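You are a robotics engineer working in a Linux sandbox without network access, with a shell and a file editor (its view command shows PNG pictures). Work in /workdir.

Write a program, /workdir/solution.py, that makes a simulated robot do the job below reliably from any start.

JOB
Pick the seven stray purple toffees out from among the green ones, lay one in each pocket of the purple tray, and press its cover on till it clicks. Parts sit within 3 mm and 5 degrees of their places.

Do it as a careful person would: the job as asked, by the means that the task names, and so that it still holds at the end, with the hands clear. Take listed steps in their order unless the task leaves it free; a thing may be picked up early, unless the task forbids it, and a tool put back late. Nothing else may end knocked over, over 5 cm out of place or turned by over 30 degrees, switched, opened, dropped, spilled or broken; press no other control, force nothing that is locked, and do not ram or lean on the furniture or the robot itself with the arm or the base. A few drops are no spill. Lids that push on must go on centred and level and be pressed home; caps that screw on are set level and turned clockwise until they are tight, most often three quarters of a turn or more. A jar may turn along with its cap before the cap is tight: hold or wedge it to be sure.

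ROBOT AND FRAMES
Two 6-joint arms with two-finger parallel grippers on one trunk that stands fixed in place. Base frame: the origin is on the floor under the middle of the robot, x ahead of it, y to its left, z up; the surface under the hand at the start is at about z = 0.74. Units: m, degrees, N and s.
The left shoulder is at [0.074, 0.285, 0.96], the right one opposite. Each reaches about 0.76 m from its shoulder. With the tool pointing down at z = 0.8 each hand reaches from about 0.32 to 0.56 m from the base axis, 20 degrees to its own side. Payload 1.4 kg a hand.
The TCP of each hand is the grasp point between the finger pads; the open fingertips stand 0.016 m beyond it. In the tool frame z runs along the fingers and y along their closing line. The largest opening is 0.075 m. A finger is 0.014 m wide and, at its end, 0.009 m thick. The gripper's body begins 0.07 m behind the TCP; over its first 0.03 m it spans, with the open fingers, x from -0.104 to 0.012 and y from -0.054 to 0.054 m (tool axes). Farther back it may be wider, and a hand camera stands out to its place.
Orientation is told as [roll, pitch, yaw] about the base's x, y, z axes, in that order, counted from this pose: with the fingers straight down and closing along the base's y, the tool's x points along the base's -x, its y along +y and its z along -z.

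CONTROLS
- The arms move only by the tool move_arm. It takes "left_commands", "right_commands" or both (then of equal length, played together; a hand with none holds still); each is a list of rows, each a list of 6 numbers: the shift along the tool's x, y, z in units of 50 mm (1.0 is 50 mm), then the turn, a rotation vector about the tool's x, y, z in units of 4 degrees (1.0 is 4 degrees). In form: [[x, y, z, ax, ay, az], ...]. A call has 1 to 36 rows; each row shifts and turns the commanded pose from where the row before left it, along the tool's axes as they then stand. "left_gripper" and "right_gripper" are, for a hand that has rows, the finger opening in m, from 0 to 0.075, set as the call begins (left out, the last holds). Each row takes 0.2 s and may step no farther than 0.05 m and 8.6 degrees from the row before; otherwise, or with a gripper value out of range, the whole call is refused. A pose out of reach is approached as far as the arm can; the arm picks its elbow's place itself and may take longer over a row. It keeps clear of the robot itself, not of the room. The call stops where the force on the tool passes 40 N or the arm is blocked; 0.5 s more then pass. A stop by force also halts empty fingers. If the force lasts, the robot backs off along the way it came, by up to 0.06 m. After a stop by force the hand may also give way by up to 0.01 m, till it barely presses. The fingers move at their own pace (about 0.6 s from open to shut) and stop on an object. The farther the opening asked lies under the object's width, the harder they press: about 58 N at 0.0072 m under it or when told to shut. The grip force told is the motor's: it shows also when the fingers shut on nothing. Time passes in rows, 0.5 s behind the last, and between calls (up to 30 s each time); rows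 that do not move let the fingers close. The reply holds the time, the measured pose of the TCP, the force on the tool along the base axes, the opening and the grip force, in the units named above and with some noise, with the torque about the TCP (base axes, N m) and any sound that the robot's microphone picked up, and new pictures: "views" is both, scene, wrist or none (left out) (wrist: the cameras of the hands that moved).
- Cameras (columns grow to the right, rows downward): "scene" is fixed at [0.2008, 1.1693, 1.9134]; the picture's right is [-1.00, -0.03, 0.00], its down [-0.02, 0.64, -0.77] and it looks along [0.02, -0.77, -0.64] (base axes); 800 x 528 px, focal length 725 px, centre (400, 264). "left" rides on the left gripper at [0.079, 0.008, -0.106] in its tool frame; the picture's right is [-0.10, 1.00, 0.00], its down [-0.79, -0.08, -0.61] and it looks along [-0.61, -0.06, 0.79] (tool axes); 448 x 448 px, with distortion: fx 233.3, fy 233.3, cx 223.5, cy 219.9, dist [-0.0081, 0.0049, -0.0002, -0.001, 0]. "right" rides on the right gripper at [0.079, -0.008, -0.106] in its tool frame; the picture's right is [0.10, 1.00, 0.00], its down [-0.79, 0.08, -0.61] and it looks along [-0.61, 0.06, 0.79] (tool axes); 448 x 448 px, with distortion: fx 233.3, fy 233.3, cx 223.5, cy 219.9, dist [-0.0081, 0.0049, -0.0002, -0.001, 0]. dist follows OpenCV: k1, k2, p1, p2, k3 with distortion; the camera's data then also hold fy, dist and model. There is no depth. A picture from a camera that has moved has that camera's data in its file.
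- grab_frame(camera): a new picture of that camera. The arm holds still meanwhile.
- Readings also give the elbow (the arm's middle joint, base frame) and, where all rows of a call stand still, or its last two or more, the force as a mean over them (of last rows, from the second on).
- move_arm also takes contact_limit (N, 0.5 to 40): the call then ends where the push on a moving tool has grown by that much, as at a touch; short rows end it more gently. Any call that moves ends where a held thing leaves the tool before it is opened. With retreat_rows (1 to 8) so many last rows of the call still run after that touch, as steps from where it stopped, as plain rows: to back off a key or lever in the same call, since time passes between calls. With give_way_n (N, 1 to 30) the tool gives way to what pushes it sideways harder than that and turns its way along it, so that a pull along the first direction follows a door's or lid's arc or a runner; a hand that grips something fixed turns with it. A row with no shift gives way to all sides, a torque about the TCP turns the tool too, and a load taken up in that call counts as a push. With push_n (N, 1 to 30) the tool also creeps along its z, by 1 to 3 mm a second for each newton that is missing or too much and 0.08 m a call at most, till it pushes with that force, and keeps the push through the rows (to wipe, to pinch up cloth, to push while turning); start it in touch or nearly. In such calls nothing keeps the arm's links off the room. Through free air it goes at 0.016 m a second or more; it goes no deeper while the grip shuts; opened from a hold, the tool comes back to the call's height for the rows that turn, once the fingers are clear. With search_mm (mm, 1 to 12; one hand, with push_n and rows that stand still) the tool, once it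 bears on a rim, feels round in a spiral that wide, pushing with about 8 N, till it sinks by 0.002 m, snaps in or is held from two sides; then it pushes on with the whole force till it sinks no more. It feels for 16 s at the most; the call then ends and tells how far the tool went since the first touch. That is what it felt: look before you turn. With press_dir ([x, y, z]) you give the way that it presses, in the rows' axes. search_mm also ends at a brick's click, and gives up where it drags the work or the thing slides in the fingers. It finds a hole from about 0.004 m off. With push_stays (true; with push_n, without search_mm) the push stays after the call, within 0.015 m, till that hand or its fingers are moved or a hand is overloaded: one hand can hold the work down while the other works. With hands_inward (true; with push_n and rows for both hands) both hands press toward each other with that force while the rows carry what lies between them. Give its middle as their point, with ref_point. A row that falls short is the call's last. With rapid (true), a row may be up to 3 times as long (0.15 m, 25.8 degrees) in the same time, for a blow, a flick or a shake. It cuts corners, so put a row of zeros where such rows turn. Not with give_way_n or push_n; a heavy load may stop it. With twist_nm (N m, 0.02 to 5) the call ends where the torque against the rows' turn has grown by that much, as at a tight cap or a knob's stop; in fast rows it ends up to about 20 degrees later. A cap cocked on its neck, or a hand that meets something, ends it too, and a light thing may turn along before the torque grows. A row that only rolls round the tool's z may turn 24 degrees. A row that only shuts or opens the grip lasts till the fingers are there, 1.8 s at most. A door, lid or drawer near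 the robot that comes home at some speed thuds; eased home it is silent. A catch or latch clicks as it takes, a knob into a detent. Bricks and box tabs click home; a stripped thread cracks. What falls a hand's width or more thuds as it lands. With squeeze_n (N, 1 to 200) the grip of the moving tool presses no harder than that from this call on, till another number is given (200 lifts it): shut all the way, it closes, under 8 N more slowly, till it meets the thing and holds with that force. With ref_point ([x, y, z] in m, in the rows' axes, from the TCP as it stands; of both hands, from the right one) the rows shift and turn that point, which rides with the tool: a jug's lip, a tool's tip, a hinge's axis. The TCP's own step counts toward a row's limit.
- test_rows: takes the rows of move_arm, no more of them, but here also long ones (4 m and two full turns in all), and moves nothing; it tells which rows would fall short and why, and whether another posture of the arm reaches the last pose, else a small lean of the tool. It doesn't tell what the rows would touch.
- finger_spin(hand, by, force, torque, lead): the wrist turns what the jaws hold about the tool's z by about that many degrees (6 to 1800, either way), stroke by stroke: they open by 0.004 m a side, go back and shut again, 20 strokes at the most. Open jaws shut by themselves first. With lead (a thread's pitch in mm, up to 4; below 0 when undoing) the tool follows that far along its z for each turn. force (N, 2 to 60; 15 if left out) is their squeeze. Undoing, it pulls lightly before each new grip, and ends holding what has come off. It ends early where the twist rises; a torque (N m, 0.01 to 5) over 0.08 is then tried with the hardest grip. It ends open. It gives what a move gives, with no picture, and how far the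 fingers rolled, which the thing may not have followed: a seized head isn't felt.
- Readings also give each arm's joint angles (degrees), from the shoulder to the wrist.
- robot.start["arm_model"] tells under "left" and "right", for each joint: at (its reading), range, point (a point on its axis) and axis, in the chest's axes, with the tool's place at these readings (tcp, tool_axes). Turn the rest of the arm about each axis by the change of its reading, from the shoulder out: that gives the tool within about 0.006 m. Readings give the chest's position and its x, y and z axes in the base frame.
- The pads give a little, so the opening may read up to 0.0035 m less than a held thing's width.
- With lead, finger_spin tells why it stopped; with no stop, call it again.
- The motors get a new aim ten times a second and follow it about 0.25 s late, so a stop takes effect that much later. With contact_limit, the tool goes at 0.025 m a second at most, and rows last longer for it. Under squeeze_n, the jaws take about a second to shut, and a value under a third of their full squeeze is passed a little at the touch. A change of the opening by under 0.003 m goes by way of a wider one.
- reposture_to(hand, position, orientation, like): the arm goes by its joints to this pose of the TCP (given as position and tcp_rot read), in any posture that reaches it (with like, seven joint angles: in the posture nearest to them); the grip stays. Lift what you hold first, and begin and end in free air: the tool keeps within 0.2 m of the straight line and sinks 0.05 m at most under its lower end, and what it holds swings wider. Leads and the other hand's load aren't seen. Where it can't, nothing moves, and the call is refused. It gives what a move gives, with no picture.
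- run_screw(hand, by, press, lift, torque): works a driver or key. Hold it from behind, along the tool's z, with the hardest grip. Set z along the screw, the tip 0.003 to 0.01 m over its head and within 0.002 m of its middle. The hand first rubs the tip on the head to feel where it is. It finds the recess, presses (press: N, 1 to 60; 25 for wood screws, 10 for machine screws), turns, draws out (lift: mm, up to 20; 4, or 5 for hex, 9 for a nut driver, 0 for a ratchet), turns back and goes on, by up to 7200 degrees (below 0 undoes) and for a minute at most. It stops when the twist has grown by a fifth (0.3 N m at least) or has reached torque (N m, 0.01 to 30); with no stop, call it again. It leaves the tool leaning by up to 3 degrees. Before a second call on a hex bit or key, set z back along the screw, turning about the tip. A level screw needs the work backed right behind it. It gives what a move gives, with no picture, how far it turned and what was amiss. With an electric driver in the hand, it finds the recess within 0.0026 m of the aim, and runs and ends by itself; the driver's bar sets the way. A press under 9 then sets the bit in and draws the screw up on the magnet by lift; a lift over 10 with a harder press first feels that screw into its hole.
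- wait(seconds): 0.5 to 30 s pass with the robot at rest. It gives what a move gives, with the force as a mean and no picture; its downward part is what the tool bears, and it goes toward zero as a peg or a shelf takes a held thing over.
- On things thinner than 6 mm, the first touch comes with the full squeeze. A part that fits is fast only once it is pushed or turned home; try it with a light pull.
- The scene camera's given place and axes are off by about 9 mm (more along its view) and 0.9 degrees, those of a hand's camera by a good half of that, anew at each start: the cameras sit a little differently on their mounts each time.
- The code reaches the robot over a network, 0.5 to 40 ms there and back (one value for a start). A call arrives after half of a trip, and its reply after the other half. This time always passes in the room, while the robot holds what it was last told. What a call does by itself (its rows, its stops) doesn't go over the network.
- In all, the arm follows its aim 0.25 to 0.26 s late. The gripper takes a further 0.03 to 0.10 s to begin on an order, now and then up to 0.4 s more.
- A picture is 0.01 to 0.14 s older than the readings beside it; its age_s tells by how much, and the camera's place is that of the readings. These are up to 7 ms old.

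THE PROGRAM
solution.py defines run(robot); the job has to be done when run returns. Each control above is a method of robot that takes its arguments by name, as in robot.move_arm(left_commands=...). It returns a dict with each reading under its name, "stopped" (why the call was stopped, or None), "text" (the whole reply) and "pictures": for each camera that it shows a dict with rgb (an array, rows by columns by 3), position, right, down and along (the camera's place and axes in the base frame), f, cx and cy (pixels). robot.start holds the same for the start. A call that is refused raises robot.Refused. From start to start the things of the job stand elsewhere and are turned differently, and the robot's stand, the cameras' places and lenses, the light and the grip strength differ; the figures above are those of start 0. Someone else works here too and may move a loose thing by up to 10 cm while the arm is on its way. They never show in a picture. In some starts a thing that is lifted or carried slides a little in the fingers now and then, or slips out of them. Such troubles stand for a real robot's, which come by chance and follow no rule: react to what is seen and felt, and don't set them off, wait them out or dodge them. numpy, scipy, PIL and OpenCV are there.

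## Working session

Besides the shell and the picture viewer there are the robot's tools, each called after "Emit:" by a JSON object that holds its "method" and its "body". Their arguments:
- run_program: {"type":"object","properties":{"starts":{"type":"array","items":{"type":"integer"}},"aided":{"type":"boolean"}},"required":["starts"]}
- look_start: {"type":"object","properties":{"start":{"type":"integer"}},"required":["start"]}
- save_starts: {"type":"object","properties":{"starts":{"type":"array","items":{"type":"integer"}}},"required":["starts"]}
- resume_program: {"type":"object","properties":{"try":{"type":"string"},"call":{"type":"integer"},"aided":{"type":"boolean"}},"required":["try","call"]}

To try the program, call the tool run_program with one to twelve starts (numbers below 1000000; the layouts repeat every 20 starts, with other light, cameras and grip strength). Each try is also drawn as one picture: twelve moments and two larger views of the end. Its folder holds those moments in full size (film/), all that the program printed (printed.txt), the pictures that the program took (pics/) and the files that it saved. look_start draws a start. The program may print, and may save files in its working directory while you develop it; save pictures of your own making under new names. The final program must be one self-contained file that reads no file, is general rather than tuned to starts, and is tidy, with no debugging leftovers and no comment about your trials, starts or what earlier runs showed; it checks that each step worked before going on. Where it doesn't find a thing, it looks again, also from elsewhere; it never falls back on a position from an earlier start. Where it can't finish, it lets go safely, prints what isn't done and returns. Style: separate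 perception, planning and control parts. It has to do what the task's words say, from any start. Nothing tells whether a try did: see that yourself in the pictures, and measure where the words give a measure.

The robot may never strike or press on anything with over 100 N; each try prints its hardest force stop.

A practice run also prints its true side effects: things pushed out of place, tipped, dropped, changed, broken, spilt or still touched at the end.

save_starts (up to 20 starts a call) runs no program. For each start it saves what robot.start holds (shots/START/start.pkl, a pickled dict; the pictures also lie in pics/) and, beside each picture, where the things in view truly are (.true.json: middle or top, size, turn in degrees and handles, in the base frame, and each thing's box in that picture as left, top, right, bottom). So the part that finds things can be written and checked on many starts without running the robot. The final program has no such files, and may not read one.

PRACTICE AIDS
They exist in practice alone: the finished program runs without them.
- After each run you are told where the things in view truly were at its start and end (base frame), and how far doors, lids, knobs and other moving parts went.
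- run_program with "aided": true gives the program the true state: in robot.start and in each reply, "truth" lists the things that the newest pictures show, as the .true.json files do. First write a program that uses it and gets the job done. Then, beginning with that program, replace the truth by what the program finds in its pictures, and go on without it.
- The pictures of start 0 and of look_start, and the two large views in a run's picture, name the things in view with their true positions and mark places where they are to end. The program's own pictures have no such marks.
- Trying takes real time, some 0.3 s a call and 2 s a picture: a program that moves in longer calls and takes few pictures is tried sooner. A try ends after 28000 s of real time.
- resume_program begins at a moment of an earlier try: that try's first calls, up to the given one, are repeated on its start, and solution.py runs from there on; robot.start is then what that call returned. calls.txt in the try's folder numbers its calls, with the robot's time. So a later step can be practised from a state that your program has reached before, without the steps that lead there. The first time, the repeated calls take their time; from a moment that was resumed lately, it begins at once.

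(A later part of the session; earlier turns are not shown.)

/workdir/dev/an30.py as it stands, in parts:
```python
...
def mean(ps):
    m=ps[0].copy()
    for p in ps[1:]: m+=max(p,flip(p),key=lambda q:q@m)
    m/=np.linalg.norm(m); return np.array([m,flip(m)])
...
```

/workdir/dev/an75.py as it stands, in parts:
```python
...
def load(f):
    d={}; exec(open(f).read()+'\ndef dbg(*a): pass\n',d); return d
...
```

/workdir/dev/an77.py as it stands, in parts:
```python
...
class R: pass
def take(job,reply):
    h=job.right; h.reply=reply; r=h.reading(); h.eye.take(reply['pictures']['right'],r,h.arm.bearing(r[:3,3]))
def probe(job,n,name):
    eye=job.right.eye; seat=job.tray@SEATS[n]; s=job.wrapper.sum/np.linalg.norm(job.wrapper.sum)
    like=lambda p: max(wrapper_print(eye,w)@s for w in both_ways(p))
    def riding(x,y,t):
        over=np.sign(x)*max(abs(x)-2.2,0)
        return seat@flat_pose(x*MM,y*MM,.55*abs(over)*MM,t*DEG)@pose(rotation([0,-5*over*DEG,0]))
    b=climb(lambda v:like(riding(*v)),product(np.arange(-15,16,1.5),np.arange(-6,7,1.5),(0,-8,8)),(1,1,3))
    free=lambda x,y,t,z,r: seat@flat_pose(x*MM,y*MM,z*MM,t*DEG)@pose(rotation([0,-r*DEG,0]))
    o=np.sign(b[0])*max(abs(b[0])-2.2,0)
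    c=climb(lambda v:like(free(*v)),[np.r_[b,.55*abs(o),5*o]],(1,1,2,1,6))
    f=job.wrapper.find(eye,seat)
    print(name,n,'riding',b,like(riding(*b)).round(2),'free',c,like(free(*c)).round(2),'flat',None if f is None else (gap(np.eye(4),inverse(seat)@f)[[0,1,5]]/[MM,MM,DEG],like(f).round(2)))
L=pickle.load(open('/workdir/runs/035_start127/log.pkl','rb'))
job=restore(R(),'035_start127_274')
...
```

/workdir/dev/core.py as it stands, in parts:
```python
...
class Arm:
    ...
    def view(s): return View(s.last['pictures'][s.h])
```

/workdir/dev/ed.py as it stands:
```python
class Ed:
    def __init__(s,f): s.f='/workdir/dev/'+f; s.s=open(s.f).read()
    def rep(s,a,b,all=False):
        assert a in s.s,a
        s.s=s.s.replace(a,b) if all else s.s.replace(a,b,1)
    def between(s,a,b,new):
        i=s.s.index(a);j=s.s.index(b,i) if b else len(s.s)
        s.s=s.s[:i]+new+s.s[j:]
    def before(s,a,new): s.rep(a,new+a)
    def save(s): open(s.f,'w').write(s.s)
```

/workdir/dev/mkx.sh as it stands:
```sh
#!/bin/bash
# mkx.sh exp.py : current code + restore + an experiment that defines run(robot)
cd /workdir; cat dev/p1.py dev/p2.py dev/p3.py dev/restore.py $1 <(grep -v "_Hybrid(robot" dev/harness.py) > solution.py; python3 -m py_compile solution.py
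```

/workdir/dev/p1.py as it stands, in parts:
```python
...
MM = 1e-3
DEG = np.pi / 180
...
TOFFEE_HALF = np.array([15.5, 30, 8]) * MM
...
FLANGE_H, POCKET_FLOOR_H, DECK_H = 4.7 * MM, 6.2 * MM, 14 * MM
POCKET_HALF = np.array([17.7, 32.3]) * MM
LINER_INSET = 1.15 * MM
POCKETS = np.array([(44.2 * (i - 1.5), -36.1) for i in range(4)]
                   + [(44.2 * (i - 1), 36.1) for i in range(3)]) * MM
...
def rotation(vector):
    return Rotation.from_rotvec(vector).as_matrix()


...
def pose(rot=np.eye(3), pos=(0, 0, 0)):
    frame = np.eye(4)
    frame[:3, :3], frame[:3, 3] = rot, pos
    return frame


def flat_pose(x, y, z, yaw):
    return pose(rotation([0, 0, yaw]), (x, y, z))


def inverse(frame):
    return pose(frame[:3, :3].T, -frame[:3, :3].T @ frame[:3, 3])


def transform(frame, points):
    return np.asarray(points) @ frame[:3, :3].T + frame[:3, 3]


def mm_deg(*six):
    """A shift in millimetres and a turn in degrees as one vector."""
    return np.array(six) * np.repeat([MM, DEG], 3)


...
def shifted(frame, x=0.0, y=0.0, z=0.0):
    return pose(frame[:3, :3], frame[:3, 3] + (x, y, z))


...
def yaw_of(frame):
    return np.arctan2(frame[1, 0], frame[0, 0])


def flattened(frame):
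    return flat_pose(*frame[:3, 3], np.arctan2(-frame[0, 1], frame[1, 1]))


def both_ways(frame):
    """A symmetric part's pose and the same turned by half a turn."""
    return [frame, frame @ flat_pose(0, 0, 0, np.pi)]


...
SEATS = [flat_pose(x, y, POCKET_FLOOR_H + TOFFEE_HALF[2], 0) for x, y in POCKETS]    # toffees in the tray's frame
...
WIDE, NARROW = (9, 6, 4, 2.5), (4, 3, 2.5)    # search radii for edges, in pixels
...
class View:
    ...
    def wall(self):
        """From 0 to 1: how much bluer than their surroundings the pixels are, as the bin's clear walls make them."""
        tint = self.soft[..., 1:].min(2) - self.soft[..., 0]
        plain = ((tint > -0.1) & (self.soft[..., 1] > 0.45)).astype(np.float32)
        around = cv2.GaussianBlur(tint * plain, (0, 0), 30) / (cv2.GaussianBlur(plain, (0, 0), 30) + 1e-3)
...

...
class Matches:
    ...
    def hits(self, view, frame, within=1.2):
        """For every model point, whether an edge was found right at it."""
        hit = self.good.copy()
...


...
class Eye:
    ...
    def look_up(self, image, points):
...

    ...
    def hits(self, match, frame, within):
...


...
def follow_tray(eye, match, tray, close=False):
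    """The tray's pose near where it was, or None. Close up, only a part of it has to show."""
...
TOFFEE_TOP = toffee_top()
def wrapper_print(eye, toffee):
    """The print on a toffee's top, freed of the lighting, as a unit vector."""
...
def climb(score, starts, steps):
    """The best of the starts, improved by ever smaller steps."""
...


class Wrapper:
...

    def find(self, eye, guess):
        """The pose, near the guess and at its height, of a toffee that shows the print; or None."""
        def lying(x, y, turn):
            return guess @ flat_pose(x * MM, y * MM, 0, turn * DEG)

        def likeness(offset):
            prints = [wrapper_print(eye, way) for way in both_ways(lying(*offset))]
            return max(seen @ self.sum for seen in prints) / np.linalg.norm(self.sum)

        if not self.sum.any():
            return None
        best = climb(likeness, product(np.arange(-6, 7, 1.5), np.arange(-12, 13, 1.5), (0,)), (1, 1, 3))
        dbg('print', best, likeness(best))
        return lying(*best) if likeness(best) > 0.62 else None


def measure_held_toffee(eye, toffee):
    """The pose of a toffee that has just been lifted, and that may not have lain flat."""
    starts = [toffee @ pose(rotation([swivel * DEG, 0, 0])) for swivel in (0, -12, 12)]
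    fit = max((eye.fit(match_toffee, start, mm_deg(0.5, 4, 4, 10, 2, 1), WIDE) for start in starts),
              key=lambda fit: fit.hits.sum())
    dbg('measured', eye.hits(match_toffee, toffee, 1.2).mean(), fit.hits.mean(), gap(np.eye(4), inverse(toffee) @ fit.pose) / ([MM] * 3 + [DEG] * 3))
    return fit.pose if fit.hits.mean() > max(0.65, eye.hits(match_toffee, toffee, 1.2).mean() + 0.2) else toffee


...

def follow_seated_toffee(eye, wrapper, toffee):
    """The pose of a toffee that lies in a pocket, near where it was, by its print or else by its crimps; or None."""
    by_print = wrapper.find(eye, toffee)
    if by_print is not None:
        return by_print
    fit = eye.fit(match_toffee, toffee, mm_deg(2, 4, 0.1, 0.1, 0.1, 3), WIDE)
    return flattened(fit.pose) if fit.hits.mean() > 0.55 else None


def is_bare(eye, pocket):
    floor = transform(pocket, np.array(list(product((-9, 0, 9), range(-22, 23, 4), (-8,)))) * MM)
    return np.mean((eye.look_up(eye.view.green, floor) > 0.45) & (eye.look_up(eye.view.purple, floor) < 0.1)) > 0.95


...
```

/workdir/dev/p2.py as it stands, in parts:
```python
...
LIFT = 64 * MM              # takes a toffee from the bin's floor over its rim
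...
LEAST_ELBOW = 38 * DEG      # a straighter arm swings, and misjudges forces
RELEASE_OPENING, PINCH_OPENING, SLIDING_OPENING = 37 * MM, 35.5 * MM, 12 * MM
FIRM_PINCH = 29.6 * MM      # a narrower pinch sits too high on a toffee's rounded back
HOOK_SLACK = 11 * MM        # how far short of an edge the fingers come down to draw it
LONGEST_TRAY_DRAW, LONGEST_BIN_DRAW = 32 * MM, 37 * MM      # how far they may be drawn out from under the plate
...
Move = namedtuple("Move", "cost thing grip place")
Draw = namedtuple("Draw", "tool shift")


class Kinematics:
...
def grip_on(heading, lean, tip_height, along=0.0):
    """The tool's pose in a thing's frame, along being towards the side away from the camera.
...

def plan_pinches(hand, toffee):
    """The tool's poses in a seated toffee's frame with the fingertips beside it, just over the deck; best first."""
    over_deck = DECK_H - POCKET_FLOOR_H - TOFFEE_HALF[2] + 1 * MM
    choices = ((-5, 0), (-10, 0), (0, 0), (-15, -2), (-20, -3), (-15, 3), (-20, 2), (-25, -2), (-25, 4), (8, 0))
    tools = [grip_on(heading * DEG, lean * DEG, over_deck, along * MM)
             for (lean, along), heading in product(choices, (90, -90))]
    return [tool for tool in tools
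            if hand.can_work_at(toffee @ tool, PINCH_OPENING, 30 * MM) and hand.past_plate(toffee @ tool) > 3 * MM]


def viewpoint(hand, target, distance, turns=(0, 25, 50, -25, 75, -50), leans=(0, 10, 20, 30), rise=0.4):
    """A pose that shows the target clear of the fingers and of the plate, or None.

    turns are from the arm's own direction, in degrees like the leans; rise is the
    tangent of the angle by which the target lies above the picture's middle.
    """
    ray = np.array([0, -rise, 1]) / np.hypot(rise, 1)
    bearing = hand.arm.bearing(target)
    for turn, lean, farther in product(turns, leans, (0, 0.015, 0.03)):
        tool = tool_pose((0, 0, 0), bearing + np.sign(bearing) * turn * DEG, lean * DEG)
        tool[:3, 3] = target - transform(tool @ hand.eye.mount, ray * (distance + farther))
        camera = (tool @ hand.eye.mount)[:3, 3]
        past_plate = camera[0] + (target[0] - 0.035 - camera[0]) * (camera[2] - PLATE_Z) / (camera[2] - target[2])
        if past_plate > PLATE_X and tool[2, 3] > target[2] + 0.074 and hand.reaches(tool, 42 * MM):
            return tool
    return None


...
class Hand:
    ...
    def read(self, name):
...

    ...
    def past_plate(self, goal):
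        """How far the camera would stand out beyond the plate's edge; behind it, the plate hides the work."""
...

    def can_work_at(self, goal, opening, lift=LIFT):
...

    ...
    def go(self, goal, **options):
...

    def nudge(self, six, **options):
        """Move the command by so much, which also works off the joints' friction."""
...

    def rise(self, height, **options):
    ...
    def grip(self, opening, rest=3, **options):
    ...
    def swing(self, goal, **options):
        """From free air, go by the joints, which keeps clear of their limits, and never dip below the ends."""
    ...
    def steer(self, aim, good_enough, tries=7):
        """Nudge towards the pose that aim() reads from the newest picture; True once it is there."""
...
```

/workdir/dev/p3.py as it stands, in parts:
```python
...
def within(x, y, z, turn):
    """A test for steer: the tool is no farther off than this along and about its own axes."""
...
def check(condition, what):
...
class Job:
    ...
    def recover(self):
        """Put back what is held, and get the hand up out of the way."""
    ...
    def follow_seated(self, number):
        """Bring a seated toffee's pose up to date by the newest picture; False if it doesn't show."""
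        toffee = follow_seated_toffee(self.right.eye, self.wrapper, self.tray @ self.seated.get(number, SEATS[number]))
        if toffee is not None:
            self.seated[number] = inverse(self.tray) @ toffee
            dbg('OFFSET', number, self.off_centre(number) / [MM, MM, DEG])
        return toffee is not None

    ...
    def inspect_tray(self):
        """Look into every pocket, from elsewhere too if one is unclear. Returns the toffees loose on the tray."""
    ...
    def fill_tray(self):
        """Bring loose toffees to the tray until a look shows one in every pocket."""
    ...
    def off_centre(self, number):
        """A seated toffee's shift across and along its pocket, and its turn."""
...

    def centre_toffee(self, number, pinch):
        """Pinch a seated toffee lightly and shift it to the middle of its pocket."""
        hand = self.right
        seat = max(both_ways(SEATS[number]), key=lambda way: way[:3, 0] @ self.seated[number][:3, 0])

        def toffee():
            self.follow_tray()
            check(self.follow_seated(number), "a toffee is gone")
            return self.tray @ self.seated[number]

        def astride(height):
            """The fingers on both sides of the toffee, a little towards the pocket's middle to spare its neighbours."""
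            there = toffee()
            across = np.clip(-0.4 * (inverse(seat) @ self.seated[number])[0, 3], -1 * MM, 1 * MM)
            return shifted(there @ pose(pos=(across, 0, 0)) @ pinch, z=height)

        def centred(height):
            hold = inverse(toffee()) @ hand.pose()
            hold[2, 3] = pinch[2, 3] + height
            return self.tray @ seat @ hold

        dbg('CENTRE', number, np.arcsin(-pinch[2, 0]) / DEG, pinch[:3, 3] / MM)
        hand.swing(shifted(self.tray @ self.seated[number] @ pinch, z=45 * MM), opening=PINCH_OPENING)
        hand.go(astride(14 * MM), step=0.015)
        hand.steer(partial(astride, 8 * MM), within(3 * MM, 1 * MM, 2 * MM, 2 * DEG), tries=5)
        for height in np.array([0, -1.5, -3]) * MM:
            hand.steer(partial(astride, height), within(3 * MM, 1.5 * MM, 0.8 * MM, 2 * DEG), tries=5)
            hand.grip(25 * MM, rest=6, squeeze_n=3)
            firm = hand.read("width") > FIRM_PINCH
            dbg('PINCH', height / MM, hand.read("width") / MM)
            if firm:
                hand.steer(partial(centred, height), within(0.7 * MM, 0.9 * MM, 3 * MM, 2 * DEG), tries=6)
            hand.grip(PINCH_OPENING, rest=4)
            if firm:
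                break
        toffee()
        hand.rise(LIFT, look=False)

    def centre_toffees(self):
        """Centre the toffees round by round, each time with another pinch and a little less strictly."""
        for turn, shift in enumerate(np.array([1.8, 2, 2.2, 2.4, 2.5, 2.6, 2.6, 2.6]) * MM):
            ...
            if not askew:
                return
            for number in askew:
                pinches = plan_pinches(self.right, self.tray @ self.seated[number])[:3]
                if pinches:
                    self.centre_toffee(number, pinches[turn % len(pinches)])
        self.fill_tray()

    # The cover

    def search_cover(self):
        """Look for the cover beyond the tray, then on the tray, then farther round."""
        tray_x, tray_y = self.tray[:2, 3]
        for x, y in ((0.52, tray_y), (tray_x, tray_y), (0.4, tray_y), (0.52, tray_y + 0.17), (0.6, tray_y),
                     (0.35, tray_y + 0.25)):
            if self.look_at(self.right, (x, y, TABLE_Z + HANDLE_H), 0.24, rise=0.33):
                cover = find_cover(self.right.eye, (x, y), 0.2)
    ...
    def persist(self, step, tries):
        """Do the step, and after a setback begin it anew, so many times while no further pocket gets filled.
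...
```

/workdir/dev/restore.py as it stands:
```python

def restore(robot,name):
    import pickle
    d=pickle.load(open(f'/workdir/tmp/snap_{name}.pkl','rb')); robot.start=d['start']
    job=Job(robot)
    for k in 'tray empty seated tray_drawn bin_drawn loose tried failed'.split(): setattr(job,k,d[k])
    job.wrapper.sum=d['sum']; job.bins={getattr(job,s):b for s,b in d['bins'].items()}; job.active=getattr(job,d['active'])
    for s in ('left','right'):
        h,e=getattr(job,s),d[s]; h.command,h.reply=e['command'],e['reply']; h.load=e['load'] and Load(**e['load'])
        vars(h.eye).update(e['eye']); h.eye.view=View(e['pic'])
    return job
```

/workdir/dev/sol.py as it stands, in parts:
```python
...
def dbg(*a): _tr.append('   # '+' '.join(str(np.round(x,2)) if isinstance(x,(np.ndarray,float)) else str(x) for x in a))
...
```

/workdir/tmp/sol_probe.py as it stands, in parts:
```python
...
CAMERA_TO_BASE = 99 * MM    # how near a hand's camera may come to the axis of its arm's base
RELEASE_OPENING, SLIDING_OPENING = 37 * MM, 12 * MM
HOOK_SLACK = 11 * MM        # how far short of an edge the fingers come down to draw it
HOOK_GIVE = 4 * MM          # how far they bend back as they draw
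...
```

```bash
cd /workdir/dev; for i in 1 2 3; do cp p$i.py p${i}_v12.py; done; cat > /tmp/ed1.py <<'E'
import sys; sys.path.insert(0,'/workdir/dev')
from ed import Ed
e=Ed('p1.py')
e.between('    def find(self, eye, guess):','def measure_held_toffee','''    def search(self, eye, lying, starts):
        """The pose lying(x, y, turn), in mm and degrees, at which the print shows best; None if it doesn't show."""
        def likeness(offset):
            prints = [wrapper_print(eye, way) for way in both_ways(lying(*offset))]
            return max(seen @ self.sum for seen in prints) / np.linalg.norm(self.sum)

        if not self.sum.any():
            return None
        best = climb(likeness, starts, (1, 1, 3))
        dbg('print', best, likeness(best))
        return lying(*best) if likeness(best) > 0.62 else None

    def find(self, eye, guess):
        """The pose of a toffee that lies flat near the guess and at its height, or None."""
        return self.search(eye, lambda x, y, turn: guess @ flat_pose(x * MM, y * MM, 0, turn * DEG),
                           product(np.arange(-6, 7, 1.5), np.arange(-12, 13, 1.5), (0,)))

    def find_riding(self, eye, seat):
        """The pose of a toffee that may lie so far to one side of its seat that it rides up the wall, or None."""
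        def riding(x, y, turn):
            over = np.sign(x) * max(abs(x) * MM - POCKET_PLAY, 0)
            lifted = flat_pose(x * MM, y * MM, 0.55 * abs(over), turn * DEG)
            return seat @ lifted @ pose(rotation([0, -5 * DEG * over / MM, 0]))

        return self.search(eye, riding, product(np.arange(-15, 16, 1.5), np.arange(-6, 7, 1.5), (0, -10, 10)))


''')
e.between('def follow_seated_toffee','def is_bare','''def follow_seated_toffee(eye, wrapper, seat, toffee):
    """The level pose of the toffee in a pocket, near where it was, by its print or else by its crimps; or None."""
    by_print = wrapper.find(eye, toffee)
    if by_print is None or abs((inverse(seat) @ by_print)[0, 3]) > POCKET_PLAY + 1 * MM:
        riding = wrapper.find_riding(eye, seat)
        if riding is not None:
            return shifted(flattened(riding), z=seat[2, 3] - riding[2, 3])
    if by_print is not None:
        return by_print
    fit = eye.fit(match_toffee, toffee, mm_deg(2, 4, 0.1, 0.1, 0.1, 3), WIDE)
    return flattened(fit.pose) if fit.hits.mean() > 0.55 else None


''')
e.rep('''LINER_INSET = 1.15 * MM
''','''POCKET_PLAY = POCKET_HALF[0] - TOFFEE_HALF[0]
LINER_INSET = 1.15 * MM
''')
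e.save()
e=Ed('p2.py')
e.rep('''RELEASE_OPENING, PINCH_OPENING, SLIDING_OPENING = 37 * MM, 35.5 * MM, 12 * MM
FIRM_PINCH = 29.6 * MM      # a narrower pinch sits too high on a toffee's rounded back
''','''RELEASE_OPENING, SLIDING_OPENING = 37 * MM, 12 * MM
''')
e.rep('''Draw = namedtuple("Draw", "tool shift")
''','''Draw = namedtuple("Draw", "tool shift")
Pinch = namedtuple("Pinch", "tool opening firm")    # narrower than firm, it sits too high on a toffee's rounded back
''')
e.between('def plan_pinches','def viewpoint','''def plan_pinches(hand, toffee, by_the_ends):
    """Pinches on a seated toffee, in its frame, with the fingertips just over the deck; best first."""
    over_deck = DECK_H - POCKET_FLOOR_H - TOFFEE_HALF[2] + 1 * MM
    headings, opening, firm = ((0, 180), 68 * MM, 55 * MM) if by_the_ends else ((90, -90), 35.5 * MM, 29.6 * MM)
    choices = ((-5, 0), (-10, 0), (0, 0), (-15, -2), (-20, -3), (-15, 3), (-20, 2), (-25, -2), (-25, 4), (8, 0))
    tools = [grip_on(heading * DEG, lean * DEG, over_deck, along * MM)
             for (lean, along), heading in product(choices, headings)]
    return [Pinch(tool, opening, firm) for tool in tools
            if hand.can_work_at(toffee @ tool, opening, 30 * MM) and hand.past_plate(toffee @ tool) > 3 * MM]


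''')
e.save()
e=Ed('p3.py')
e.rep('''        toffee = follow_seated_toffee(self.right.eye, self.wrapper, self.tray @ self.seated.get(number, SEATS[number]))
''','''        seat, last_seen = self.tray @ SEATS[number], self.tray @ self.seated.get(number, SEATS[number])
        toffee = follow_seated_toffee(self.right.eye, self.wrapper, seat, last_seen)
''')
e.between('    def centre_toffee(self','    # The cover','''    def centre_toffee(self, number, pinch):
        """Pinch a seated toffee lightly and shift it to the middle of its pocket."""
        hand = self.right
        seat = max(both_ways(SEATS[number]), key=lambda way: way[:3, 0] @ self.seated[number][:3, 0])

        def astride(height):
            """The fingers on both sides of the toffee, a little towards the pocket's middle to spare its neighbours."""
            self.follow_tray()
            check(self.follow_seated(number), "a toffee is gone")
            across = np.clip(-0.4 * (inverse(seat) @ self.seated[number])[0, 3], -1 * MM, 1 * MM)
            return shifted(self.tray @ self.seated[number] @ pose(pos=(across, 0, 0)) @ pinch.tool, z=height)

        def centred(height):
            """A toffee that rode up the wall stays tilted in the fingers, and may not show."""
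            nonlocal hold
            self.follow_tray()
            if self.follow_seated(number) or hold is None:
                hold = inverse(self.tray @ self.seated[number]) @ hand.pose()
                hold[2, 3] = pinch.tool[2, 3] + height
            return self.tray @ seat @ hold

        dbg('CENTRE', number, pinch.opening, np.arcsin(-pinch.tool[2, 0]) / DEG, pinch.tool[:3, 3] / MM)
        hand.swing(shifted(self.tray @ self.seated[number] @ pinch.tool, z=45 * MM), opening=pinch.opening)
        hand.go(astride(14 * MM), step=0.015)
        hand.steer(partial(astride, 8 * MM), within(3 * MM, 1 * MM, 2 * MM, 2 * DEG), tries=5)
        for height in np.array([0, -1.5, -3]) * MM:
            hand.steer(partial(astride, height), within(3 * MM, 1.5 * MM, 0.8 * MM, 2 * DEG), tries=5)
            hand.grip(pinch.firm - 4.6 * MM, rest=6, squeeze_n=3)
            firm, hold = hand.read("width") > pinch.firm, None
            dbg('PINCH', height / MM, hand.read("width") / MM)
            if firm:
                hand.steer(partial(centred, height), within(0.7 * MM, 0.9 * MM, 3 * MM, 2 * DEG), tries=6)
            hand.grip(pinch.opening, rest=4)
            if firm:
                break
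        astride(0)
        hand.rise(LIFT, look=False)

    def pinches_for(self, number):
        """The pinches to try by turns. There is no room beside a toffee that rides up the wall, only at its ends."""
        sides, ends = (plan_pinches(self.right, self.tray @ self.seated[number], way) for way in (False, True))
        rides = abs(self.off_centre(number)[0]) > POCKET_PLAY + 1.5 * MM
        return ends[:2] if rides and ends else sides[:3] + ends[:1]

    def centre_toffees(self):
        """Centre the toffees round by round, each time with another pinch and a little less strictly."""
        for turn, shift in enumerate(np.array([1.8, 2, 2.2, 2.4, 2.5, 2.6, 2.6, 2.6]) * MM):
            self.fill_tray()
            askew = self.askew(shift, 3.5 * DEG)
            if not askew:
                return
            for number in askew:
                pinches = self.pinches_for(number)
                if pinches:
                    self.centre_toffee(number, pinches[turn % len(pinches)])
        self.fill_tray()

''')
e.save()
E
python3 /tmp/ed1.py; cat > e52.py <<'E'

def displace(job,n,d,y=0,turn=0):
    h=job.right; t=job.tray@job.seated[n]; p=plan_pinches(h,t,True)
    if not p: return print('no ends pinch',n)
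    p=p[0]
    def aim(z): job.follow_tray(); return shifted(job.tray@job.seated[n]@p.tool,z=z*MM)
    h.swing(shifted(t@p.tool,z=45*MM),opening=p.opening); h.go(aim(14),step=.015)
    for z in (8,-1): h.steer(partial(aim,z),within(2*MM,1.5*MM,.8*MM,2*DEG),tries=4)
    h.grip(0,rest=6,squeeze_n=12)
    def to(z): job.follow_tray(); return shifted(job.tray@SEATS[n]@flat_pose(d*MM,y*MM,0,turn*DEG+np.pi*(job.seated[n][0,0]<0))@p.tool,z=z*MM)
    h.nudge((0,0,9*MM,0,0,0)); h.steer(partial(to,8),within(1*MM,1*MM,1.5*MM,2*DEG),tries=4)
    h.grip(66*MM,rest=4); h.rise(LIFT,look=False)
def show(job,w): print(w,{n:np.round(job.off_centre(n)/[MM,MM,DEG],1).tolist() for n in sorted(job.seated)},sorted(job.empty))
def run(robot):
    name,cases=eval(open('/workdir/tmp/opt.txt').read())
    job=restore(robot,name)
    job.inspect_tray(); show(job,'first')
    print(job.persist(job.centre_toffees,3)); show(job,'centred')
    for case in cases:
        try:
            for c in case: displace(job,*c)
        except Setback as e: print('displace',e); job.recover()
        dbg('CASE',case); job.inspect_tray(); show(job,f'displaced {case} call {len(robot.log)-1}')
        print(job.persist(job.centre_toffees,3)); show(job,f'centred call {len(robot.log)-1}')
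E
cd ..; dev/mkx.sh dev/e52.py; echo "'035_start127_274',[[(2,-11),(4,10)],[(0,12),(5,-9,2,8)],[(3,13),(6,-12,0,-6)]]" > tmp/opt.txt
```

```text
(no output)
```

Emit:
{"method": "resume_program", "body": {"try": "035_start127", "call": 274}}

```text
start 127: the program ran to its end; ended at 1045 s after 484 calls; force stops 0; side effects: none; picture: runs/043_start127/film.png
truly, at the start (base frame, m): tasting tray middle [0.335, -0.53, 0.747], turned -64.0 degrees; purple toffee middle [0.24, -0.134, 0.752], turned 172.0 degrees; purple toffee middle [0.235, -0.281, 0.752], turned 168.0 degrees; purple toffee middle [0.334, -0.094, 0.752], turned -11.0 degrees; purple toffee middle [0.319, -0.193, 0.752], turned 134.0 degrees; purple toffee middle [0.322, -0.331, 0.752], turned -83.0 degrees; purple toffee middle [0.401, -0.139, 0.752], turned 9.0 degrees; purple toffee middle [0.417, -0.252, 0.752], turned -177.0 degrees; tray cover middle [0.602, -0.401, 0.765], turned -100.0 degrees; stand post middle [0.343, 0.055, 0.795], turned -90.0 degrees; green toffee middle [0.408, -0.349, 0.752], turned -94.0 degrees; green toffee middle [0.413, -0.309, 0.752], turned 98.0 degrees; green toffee middle [0.326, -0.278, 0.752], turned -87.0 degrees; green toffee middle [0.242, -0.344, 0.752], turned 99.0 degrees; green toffee middle [0.255, -0.079, 0.752], turned -89.0 degrees; stand post middle [0.343, 0.125, 0.795], turned -90.0 degrees
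truly, at the end (base frame, m): tasting tray middle [0.335, -0.529, 0.747], turned -64.0 degrees; purple toffee middle [0.294, -0.525, 0.754], turned 116.0 degrees; purple toffee middle [0.273, -0.487, 0.754], turned 115.0 degrees; purple toffee middle [0.349, -0.474, 0.754], turned -67.0 degrees; purple toffee middle [0.333, -0.604, 0.754], turned 117.0 degrees; purple toffee middle [0.314, -0.567, 0.754], turned -64.0 degrees; purple toffee middle [0.386, -0.552, 0.754], turned 115.0 degrees; purple toffee middle [0.367, -0.513, 0.754], turned 116.0 degrees; tray cover middle [0.602, -0.401, 0.765], turned -100.0 degrees; orange lollipop middle [0.271, 0.5, 0.788], turned 137.0 degrees; brown lollipop middle [0.334, 0.497, 0.788], turned -129.0 degrees; green lollipop middle [0.401, 0.496, 0.788], turned -35.0 degrees; green toffee middle [0.408, -0.349, 0.752], turned -94.0 degrees; stand shelf middle [0.243, 0.315, 0.749], turned -90.0 degrees; stand base middle [0.368, 0.315, 0.753], turned -90.0 degrees; green toffee middle [0.242, -0.344, 0.752], turned 99.0 degrees
first {0: [-0.8, 1.2, 1.5], 1: [-3.0, -1.6, 1.5], 2: [-1.5, -0.3, 2.2], 3: [-0.2, 0.8, 0.8], 4: [-0.3, 0.8, 0.0], 5: [-1.7, 0.2, 1.5], 6: [-1.4, 0.4, 1.5]} []
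True
centred {0: [-1.3, 1.0, 0.0], 1: [0.0, 1.2, 0.8], 2: [1.5, 0.1, 0.8], 3: [-0.2, 1.0, 1.5], 4: [-0.5, 1.8, -0.7], 5: [-0.5, 0.7, 2.3], 6: [1.1, -0.1, 1.5]} []
displaced [(2, -11), (4, 10)] call 190 {0: [-1.6, 1.2, 2.3], 1: [0.0, 1.2, 0.0], 2: [-7.3, -0.5, 1.5], 3: [-0.2, 1.0, 1.5], 4: [6.2, 1.5, 0.8], 5: [-0.5, 0.7, 1.5], 6: [0.8, -0.1, 2.3]} []
True
centred call 253 {0: [-1.3, 1.2, 3.0], 1: [0.0, 1.0, 1.5], 2: [1.5, 0.5, 0.8], 3: [-0.5, 0.8, 1.5], 4: [0.2, -1.0, -2.7], 5: [-0.5, 0.4, 1.5], 6: [0.6, -0.3, 0.8]} []
displaced [(0, 12), (5, -9, 2, 8)] call 324 {0: [7.8, 0.8, 1.5], 1: [-0.2, 1.0, 1.5], 2: [1.5, 0.5, 0.8], 3: [-0.5, 0.8, 0.8], 4: [0.2, -1.0, -2.7], 5: [0.5, 1.0, 3.0], 6: [0.6, -0.3, 1.5]} []
True
centred call 389 {0: [0.4, -0.8, 0.0], 1: [-0.7, 0.7, 1.5], 2: [1.3, 0.5, 0.0], 3: [-0.5, 0.8, 0.8], 4: [-0.2, 0.8, -2.0], 5: [0.5, 0.7, 3.0], 6: [0.8, -0.3, 0.8]} []
displaced [(3, 13), (6, -12, 0, -6)] call 450 {0: [0.4, -0.5, 2.3], 1: [-1.0, 0.7, 0.8], 2: [1.5, 0.5, 0.8], 3: [-0.7, 0.5, 1.5], 4: [-0.2, 0.8, -2.0], 5: [0.3, 1.0, 2.3], 6: [1.1, -1.6, 0.8]} []
True
centred call 484 {0: [0.9, -0.8, 1.5], 1: [-0.5, 0.5, 0.8], 2: [1.8, 0.3, 0.8], 3: [-0.5, 0.5, 2.3], 4: [0.0, 0.8, -2.0], 5: [-0.9, 0.1, 0.8], 6: [-1.1, -0.3, 0.0]} []
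```

```bash
cd /workdir; cat > dev/an78.py <<'E'
import time
exec(open('/workdir/dev/an77.py').read().split('def probe')[0])
def cmp(job,name):
    eye=job.right.eye; s=job.wrapper.sum/np.linalg.norm(job.wrapper.sum); out=[]
    like=lambda p: max(wrapper_print(eye,w)@s for w in both_ways(p))
    for n in range(7):
        seat=job.tray@SEATS[n]; t=time.time()
        a,b=job.wrapper.find(eye,seat),job.wrapper.find_riding(eye,seat)
        f=lambda p: '-' if p is None else f"{(inverse(seat)@p)[0,3]/MM:.1f}/{like(p):.2f}"
        out.append(f"{n}: {f(a)} {f(b)}")
    print(name,' | '.join(out),round(time.time()-t,2))
L=pickle.load(open('/workdir/runs/035_start127/log.pkl','rb'))
job=restore(R(),'035_start127_274')
for i in (274,276,280):
    take(job,L[i][2]); job.tray=follow_tray(job.right.eye,match_tray,job.tray); cmp(job,i)
L=pickle.load(open('/workdir/runs/043_start127/log.pkl','rb'))
for i,l in enumerate(L[:-1]):
    if 'inspect_tray' in l[3] and l[2].get('pictures') and not L[i+1][2].get('pictures'):
        take(job,l[2]); job.tray=follow_tray(job.right.eye,match_tray,job.tray); cmp(job,i)
E
python3 dev/an78.py; grep -E "CENTRE|PINCH|CASE|Trying" runs/043_start127/trace.txt | tr -s ' ' | tr '\n' ';' | cut -c1-2500
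```

```text
274 0: 0.2/0.64 0.2/0.64 | 1: -1.0/0.89 -1.0/0.89 | 2: - -11.5/0.76 | 3: -0.2/0.92 -0.2/0.92 | 4: -0.2/0.92 -0.2/0.92 | 5: 0.0/0.94 0.0/0.94 | 6: 0.5/0.90 0.5/0.90 1.52
276 0: 0.5/0.87 0.5/0.87 | 1: -1.5/0.91 -1.5/0.91 | 2: - -13.0/0.74 | 3: -0.2/0.93 -0.2/0.93 | 4: -0.2/0.91 -0.2/0.91 | 5: 0.0/0.92 0.0/0.92 | 6: 0.5/0.91 0.5/0.91 0.75
280 0: 0.5/0.76 0.5/0.76 | 1: -1.2/0.91 -1.2/0.91 | 2: - -13.5/0.66 | 3: -0.5/0.91 -0.5/0.91 | 4: -0.3/0.91 -0.3/0.91 | 5: 0.0/0.91 0.0/0.91 | 6: 0.5/0.89 0.5/0.89 0.9
2 0: -1.0/0.65 -1.0/0.65 | 1: -3.0/0.84 -4.2/0.85 | 2: -1.5/0.93 -1.5/0.93 | 3: -0.2/0.92 -0.2/0.92 | 4: -0.2/0.92 -0.2/0.92 | 5: -1.8/0.93 -1.8/0.93 | 6: -1.5/0.93 -1.5/0.93 1.84
4 0: -1.0/0.65 -1.0/0.65 | 1: -3.2/0.84 -4.5/0.85 | 2: -1.5/0.92 -1.5/0.92 | 3: -0.2/0.91 -0.2/0.91 | 4: -0.2/0.93 -0.2/0.93 | 5: -1.7/0.93 -1.7/0.93 | 6: -1.5/0.94 -1.5/0.94 1.47
40 0: -1.0/0.63 -1.0/0.63 | 1: -0.8/0.85 -0.8/0.85 | 2: -1.8/0.92 -1.8/0.92 | 3: -0.5/0.91 -0.5/0.91 | 4: -0.5/0.92 -0.5/0.92 | 5: -2.0/0.92 -2.0/0.92 | 6: -1.8/0.93 -1.8/0.93 1.14
76 0: - - | 1: 0.2/0.90 0.2/0.90 | 2: 1.5/0.92 1.5/0.92 | 3: -0.2/0.92 -0.2/0.92 | 4: -1.3/0.92 -1.3/0.92 | 5: -0.3/0.93 -0.3/0.93 | 6: 1.2/0.94 1.2/0.94 1.37
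78 0: -1.5/0.92 -1.5/0.92 | 1: 0.0/0.91 0.0/0.91 | 2: 1.5/0.92 1.5/0.92 | 3: -0.5/0.87 -0.5/0.87 | 4: -1.0/0.92 -1.0/0.92 | 5: -0.5/0.78 -0.5/0.78 | 6: - - 1.33
117 0: - - | 1: -0.0/0.90 -0.0/0.90 | 2: 1.5/0.93 1.5/0.93 | 3: -0.2/0.91 -0.2/0.91 | 4: -0.5/0.92 -0.5/0.92 | 5: -0.5/0.92 -0.5/0.92 | 6: 1.0/0.93 1.0/0.93 1.46
119 0: -1.2/0.91 -1.2/0.91 | 1: 0.2/0.92 0.2/0.92 | 2: 1.5/0.93 1.5/0.93 | 3: -0.5/0.89 -0.5/0.89 | 4: -0.2/0.92 -0.2/0.92 | 5: -0.2/0.85 -0.2/0.85 | 6: - - 1.47
190 0: -1.2/0.68 -1.2/0.68 | 1: 0.0/0.90 0.0/0.90 | 2: -3.8/0.81 -7.2/0.88 | 3: -0.3/0.91 -0.3/0.91 | 4: 4.0/0.84 6.2/0.89 | 5: -0.5/0.92 -0.5/0.92 | 6: 0.8/0.83 0.8/0.83 1.71
192 0: -1.2/0.67 -1.2/0.67 | 1: 0.0/0.89 0.0/0.89 | 2: -3.8/0.81 -7.2/0.88 | 3: -0.2/0.91 -0.2/0.91 | 4: 4.0/0.83 6.2/0.88 | 5: -0.5/0.92 -0.5/0.92 | 6: 0.7/0.87 0.7/0.87 0.96
253 0: -1.2/0.67 -1.2/0.67 | 1: -0.0/0.89 -0.0/0.89 | 2: 1.5/0.93 1.5/0.93 | 3: -0.5/0.91 -0.5/0.91 | 4: 0.2/0.94 0.2/0.94 | 5: -0.2/0.92 -0.2/0.92 | 6: 0.8/0.85 0.8/0.85 1.6
324 0: 5.5/0.62 8.0/0.73 | 1: -0.3/0.89 -0.3/0.89 | 2: 1.5/0.93 1.5/0.93 | 3: -0.5/0.90 -0.5/0.90 | 4: 0.0/0.94 0.0/0.94 | 5: 0.5/0.93 0.5/0.93 | 6: 0.8/0.82 0.8/0.82 1.56
326 0: - 8.5/0.72 | 1: -0.3/0.90 -0.3/0.90 | 2: 1.5/0.92 1.5/0.92 | 3: -0.5/0.91 -0.5/0.91 | 4: 0.0/0.94 0.0/0.94 | 5: 0.5/0.92 0.5/0.92 | 6: 0.8/0.90 0.8/0.90 1.62
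361 0: 1.8/0.62 9.0/0.73 | 1: -0.2/0.90 -0.2/0.90 | 2: 1.5/0.92 1.5/0.92 | 3: -0.5/0.91 -0.5/0.91 | 4: -0.2/0.93 -0.2/0.93 | 5: 0.5/0.92 0.5/0.92 | 6: 0.8/0.89 0.8/0.89 1.41
389 0: 0.5/0.67 7.8/0.67 | 1: -0.7/0.89 -0.7/0.89 | 2: 1.3/0.93 1.3/0.93 | 3: -0.5/0.89 -0.5/0.89 | 4: -0.2/0.92 -0.2/0.92 | 5: 0.5/0.92 0.5/0.92 | 6: 0.7/0.94 0.7/0.94 1.34
450 0: 0.5/0.68 0.5/0.68 | 1: -0.8/0.89 -0.8/0.89 | 2: 1.5/0.92 1.5/0.92 | 3: -0.5/0.90 -0.5/0.90 | 4: -0.2/0.93 -0.2/0.93 | 5: 0.2/0.92 0.2/0.92 | 6: 1.0/0.90 1.0/0.90 1.53
452 0: 0.7/0.71 0.7/0.71 | 1: -0.8/0.89 -0.8/0.89 | 2: 1.5/0.94 1.5/0.94 | 3: -0.5/0.91 -0.5/0.91 | 4: -0.2/0.93 -0.2/0.93 | 5: 0.5/0.92 0.5/0.92 | 6: 1.2/0.89 1.2/0.89 1.95
 # CENTRE 1 0.07 -5.0 [ 0.87 0. 15.36]; # PINCH 0.0 59.5; # CENTRE 1 0.04 -5.0 [ 0. -0.87 15.36]; # PINCH 0.0 31.0; # CENTRE 5 0.04 -5.0 [ 0. -0.87 15.36]; # PINCH 0.0 30.5; # CENTRE 4 0.04 -10.0 [ 0. -1.74 15.8 ]; # PINCH 0.0 28.6; # PINCH -1.5 30.7; # CASE [(2, -11), (4, 10)]; # CENTRE 2 0.07 -5.0 [ 0.87 0. 15.36]; # PINCH 0.0 59.5; # CENTRE 4 0.07 -5.0 [ 0.87 0. 15.36]; # PINCH 0.0 59.4; # CASE [(0, 12), (5, -9, 2, 8)]; # CENTRE 0 0.07 -5.0 [ 0.87 0. 15.36]; # PINCH 0.0 59.5; # CENTRE 0 0.04 -10.0 [ 0. 1.74 15.8 ]; # PINCH 0.0 30.6; # CASE [(3, 13), (6, -12, 0, -6)]; # CENTRE 6 0.04 -5.0 [ 0. 0.87 15.36]; # PINCH 0.0 30.7;
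```

```bash
cd /workdir/dev; cat > /tmp/ed2.py <<'E'
import sys; sys.path.insert(0,'/workdir/dev')
from ed import Ed
e=Ed('p1.py')
e.between('    def search(self, eye, lying, starts):','def measure_held_toffee','''    def search(self, eye, lying, starts):
        """The pose lying(x, y, turn), in mm and degrees, at which the print shows best; None if it doesn't show."""
        def likeness(offset):
            """Of two poses that look alike, the more level one counts as likelier."""
            toffee = lying(*offset)
            return (either_way @ wrapper_print(eye, toffee)).max() - 0.05 * abs(toffee[2, 0])

        if not self.sum.any():
            return None
        turned = self.sum.reshape(2, -1, 3)[:, ::-1].ravel()
        either_way = np.array([self.sum, turned]) / np.linalg.norm(self.sum)
        best = climb(likeness, starts, (1, 1, 3))
        dbg('print', best, likeness(best))
        return lying(*best) if likeness(best) > 0.62 else None

    def find(self, eye, guess):
        """The pose of a toffee that lies flat near the guess and at its height, or None."""
        return self.search(eye, lambda x, y, turn: guess @ flat_pose(x * MM, y * MM, 0, turn * DEG),
                           product(np.arange(-6, 7, 1.5), np.arange(-12, 13, 1.5), (0,)))

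    def find_in_pocket(self, eye, seat):
        """The pose of a toffee near its seat, or None. Too far to one side, it rides up the pocket's wall."""
        def lying(x, y, turn):
            over = np.sign(x) * max(abs(x) - POCKET_PLAY / MM, 0)
            lifted = flat_pose(x * MM, y * MM, 0.55 * abs(over) * MM, turn * DEG)
            return seat @ lifted @ pose(rotation([0, -5 * over * DEG, 0]))

        return self.search(eye, lying, product(np.arange(-15, 16, 1.5), range(-12, 13, 2), (0, -12, 12)))


''')
e.between('def follow_seated_toffee','def is_bare','''def follow_seated_toffee(eye, wrapper, seat, toffee):
    """The level pose of the toffee in a pocket by its print, or else by its crimps near where it was; or None."""
    if not np.isfinite(eye.look_up(eye.view.green, transform(seat, TOFFEE_TOP))).all():
        return None
    by_print = wrapper.find_in_pocket(eye, seat)
    if by_print is not None:
        level = shifted(flattened(by_print), z=seat[2, 3] - by_print[2, 3])
        return max(both_ways(level), key=lambda way: way[:3, 0] @ toffee[:3, 0])
    fit = eye.fit(match_toffee, toffee, mm_deg(2, 4, 0.1, 0.1, 0.1, 3), WIDE)
    return flattened(fit.pose) if fit.hits.mean() > 0.55 else None


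''')
e.save()
E
python3 /tmp/ed2.py; cat > an78.py <<'E'
import time
exec(open('/workdir/dev/an77.py').read().split('def probe')[0])
def cmp(job,name):
    eye=job.right.eye; s=job.wrapper.sum/np.linalg.norm(job.wrapper.sum); out=[]
    like=lambda p: max(wrapper_print(eye,w)@s for w in both_ways(p))
    for n in range(7):
        seat=job.tray@SEATS[n]; t=time.time()
        b=follow_seated_toffee(eye,job.wrapper,seat,seat)
        out.append('-' if b is None else f"{(inverse(seat)@b)[0,3]/MM:.1f},{(inverse(seat)@b)[1,3]/MM:.1f},{yaw_of(inverse(seat)@b)/DEG:.1f}")
    print(name,' | '.join(out),round(time.time()-t,2))
L=pickle.load(open('/workdir/runs/035_start127/log.pkl','rb'))
job=restore(R(),'035_start127_274')
for i in (274,276,280):
    take(job,L[i][2]); job.tray=follow_tray(job.right.eye,match_tray,job.tray); cmp(job,i)
L=pickle.load(open('/workdir/runs/043_start127/log.pkl','rb'))
for i in (2,76,78,190,324,361,389):
    take(job,L[i][2]); job.tray=follow_tray(job.right.eye,match_tray,job.tray); cmp(job,i)
for run,i in (('036',2),('038',6)):
    job=restore(R(),'035_start127_158'); take(job,pickle.load(open(f'/workdir/runs/{run}_start127/log.pkl','rb'))[i][2]); job.follow_tray(); cmp(job,run)
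E
python3 an78.py
```

```text
274 - | -1.0,0.2,0.7 | -11.5,-0.5,-0.8 | -0.2,-0.3,0.0 | -0.2,1.3,-0.8 | 0.0,0.3,1.5 | 0.5,-2.3,4.5 0.8
276 - | -1.5,0.8,0.7 | -12.8,-0.3,3.8 | -0.2,0.0,0.7 | -0.2,1.3,-0.0 | 0.0,0.3,1.5 | 0.5,-2.0,5.2 0.62
280 - | -1.2,0.8,0.7 | -13.5,1.0,2.2 | -0.5,-0.0,1.5 | -0.3,1.5,-0.0 | 0.0,0.3,0.7 | 0.5,-2.0,4.5 0.52
2 - | -4.0,-1.5,0.7 | -1.5,-0.2,2.3 | -0.2,0.8,0.7 | -0.2,1.0,-0.8 | -1.8,0.3,1.5 | -1.5,0.3,1.5 0.62
76 - | 0.2,1.3,0.7 | 1.5,0.3,0.7 | -0.2,0.7,1.5 | -1.2,2.0,0.7 | -0.3,0.5,0.7 | 1.2,-0.5,0.7 0.94
78 -1.5,1.0,0.7 | 0.0,1.0,0.0 | 1.5,-0.0,0.0 | -0.5,0.2,0.0 | -1.0,1.8,0.7 | -0.5,0.2,-0.8 | - 0.65
190 - | 0.0,1.2,-0.0 | -7.2,-0.5,0.7 | -0.2,1.0,1.5 | 6.2,1.5,0.7 | -0.5,0.8,1.5 | 0.8,-0.2,2.2 0.82
324 - | -0.2,0.7,0.7 | 1.5,0.5,0.7 | -0.5,0.8,0.7 | 0.0,-1.0,-2.3 | 0.5,0.7,2.2 | 0.8,-0.2,1.5 0.63
361 - | -0.2,1.0,1.5 | 1.5,0.5,0.7 | -0.5,0.7,0.7 | -0.2,0.8,-2.2 | 0.5,1.0,3.0 | 0.5,-0.3,1.5 0.8
389 - | -0.8,0.8,1.5 | 1.3,0.5,0.0 | -0.5,0.7,0.8 | -0.2,0.8,-2.2 | 0.5,0.7,2.3 | 0.8,-0.2,0.8 0.78
036 -0.7,1.0,-0.8 | -6.5,-0.5,-4.5 | -5.3,2.0,-20.2 | 0.0,1.5,-0.8 | - | - | - 0.83
038 -1.0,1.0,-1.5 | -6.5,-0.5,-3.7 | -6.0,2.0,0.8 | -1.5,2.0,-2.2 | - | - | - 0.78
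```

```bash
cd /workdir; grep -n "find_in_pocket\|find_riding\|pinches_for\|PINCH_OPENING\|FIRM_PINCH" dev/p[123].py; dev/mkx.sh dev/e52.py; echo "'035_start127_274',[[(2,-16),(4,15)],[(1,19),(6,-16,3,10)],[(5,22,0,0),(3,-7,-8,0)]]" > tmp/opt.txt
```

```text
dev/p1.py:738:    def find_in_pocket(self, eye, seat):
dev/p1.py:783:    by_print = wrapper.find_in_pocket(eye, seat)
dev/p3.py:578:    def pinches_for(self, number):
dev/p3.py:592:                pinches = self.pinches_for(number)
```

Emit:
{"method": "resume_program", "body": {"try": "035_start127", "call": 274}}

```text
start 127: the program ran to its end; ended at 1855 s after 998 calls; force stops 0; side effects: none; picture: runs/044_start127/film.png
truly, at the start (base frame, m): tasting tray middle [0.335, -0.53, 0.747], turned -64.0 degrees; purple toffee middle [0.24, -0.134, 0.752], turned 172.0 degrees; purple toffee middle [0.235, -0.281, 0.752], turned 168.0 degrees; purple toffee middle [0.334, -0.094, 0.752], turned -11.0 degrees; purple toffee middle [0.319, -0.193, 0.752], turned 134.0 degrees; purple toffee middle [0.322, -0.331, 0.752], turned -83.0 degrees; purple toffee middle [0.401, -0.139, 0.752], turned 9.0 degrees; purple toffee middle [0.417, -0.252, 0.752], turned -177.0 degrees; tray cover middle [0.602, -0.401, 0.765], turned -100.0 degrees; stand post middle [0.343, 0.055, 0.795], turned -90.0 degrees; green toffee middle [0.408, -0.349, 0.752], turned -94.0 degrees; green toffee middle [0.413, -0.309, 0.752], turned 98.0 degrees; green toffee middle [0.326, -0.278, 0.752], turned -87.0 degrees; green toffee middle [0.242, -0.344, 0.752], turned 99.0 degrees; green toffee middle [0.255, -0.079, 0.752], turned -89.0 degrees; stand post middle [0.343, 0.125, 0.795], turned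 -90.0 degrees
truly, at the end (base frame, m): tasting tray middle [0.319, -0.507, 0.747], turned -66.0 degrees; purple toffee middle [0.276, -0.501, 0.754], turned 114.0 degrees; purple toffee middle [0.259, -0.46, 0.754], turned 114.0 degrees; purple toffee middle [0.335, -0.452, 0.754], turned -67.0 degrees; purple toffee middle [0.313, -0.579, 0.754], turned 114.0 degrees; purple toffee middle [0.295, -0.54, 0.754], turned -65.0 degrees; purple toffee middle [0.371, -0.532, 0.754], turned 112.0 degrees; purple toffee middle [0.354, -0.493, 0.754], turned -66.0 degrees; tray cover middle [0.602, -0.401, 0.765], turned -100.0 degrees; orange lollipop middle [0.271, 0.5, 0.788], turned 137.0 degrees; brown lollipop middle [0.334, 0.497, 0.788], turned -129.0 degrees; green toffee middle [0.408, -0.349, 0.752], turned -94.0 degrees; green lollipop middle [0.401, 0.496, 0.788], turned -35.0 degrees; stand shelf middle [0.243, 0.315, 0.749], turned -90.0 degrees; green toffee middle [0.242, -0.344, 0.752], turned 99.0 degrees; green toffee middle [0.413, -0.309, 0.752], turned 98.0 degrees
first {0: [-1.3, 1.2, 0.0], 1: [-4.0, -1.5, 0.8], 2: [-1.5, -0.3, 2.2], 3: [-0.2, 0.7, 0.8], 4: [-0.0, 0.7, -0.7], 5: [-1.8, 0.3, 2.2], 6: [-1.5, 0.2, 1.5]} []
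True
centred {0: [0.3, -0.5, 0.0], 1: [-1.3, 1.8, 2.2], 2: [1.5, 0.5, 0.0], 3: [-1.8, 0.3, 0.7], 4: [-1.2, 1.0, 0.0], 5: [0.0, 0.2, 0.7], 6: [-0.2, 0.5, 0.7]} []
displaced [(2, -16), (4, 15)] call 155 {0: [0.0, -0.5, 1.5], 1: [-1.2, 1.7, 0.7], 2: [-9.2, 1.3, 0.7], 3: [-1.8, 0.5, 0.7], 4: [4.8, 2.5, 2.2], 5: [0.0, -0.0, 0.0], 6: [-0.3, 0.5, 2.2]} []
True
centred call 321 {0: [-1.2, -1.2, 0.8], 1: [1.8, 0.0, 2.2], 2: [1.2, -0.5, 0.8], 3: [2.0, -0.7, 1.5], 4: [0.3, 0.5, 0.0], 5: [0.0, -0.0, 0.8], 6: [-0.3, 0.2, 0.8]} []
displaced [(1, 19), (6, -16, 3, 10)] call 380 {0: [-1.2, -1.0, 0.8], 1: [5.5, 0.8, 0.7], 2: [1.2, -0.7, 0.0], 3: [1.7, -0.7, 1.5], 4: [0.3, 0.5, 0.7], 5: [0.0, -0.0, 1.5], 6: [-6.8, 3.2, 10.5]} []
True
centred call 774 {0: [-1.0, -1.0, 1.5], 1: [-1.5, -0.5, 1.5], 2: [0.5, 0.8, 1.5], 3: [4.0, -2.2, -0.8], 4: [0.5, 0.5, 0.0], 5: [-1.8, 0.2, -0.8], 6: [-1.0, 0.2, 0.8]} []
displaced [(5, 22, 0, 0), (3, -7, -8, 0)] call 831 {0: [-1.2, -1.0, 0.7], 1: [-1.5, -0.5, 2.2], 2: [0.5, 0.8, 0.8], 3: [3.7, -2.2, -0.8], 4: [0.3, 0.5, 0.0], 5: [10.7, -2.0, -0.8], 6: [1.7, -0.0, 0.8]} []
Trying again: a toffee is gone
Trying again: a toffee is gone
Trying again: a toffee is gone
False
centred call 998 {0: [-0.5, -0.2, 0.7], 1: [-0.5, 0.0, 0.7], 2: [-1.8, 0.3, 0.0], 3: [-1.3, 1.8, 0.8], 4: [1.3, 0.5, -0.0], 5: [-1.6, 3.3, -0.2], 6: [-0.3, 0.2, 1.5]} []
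```

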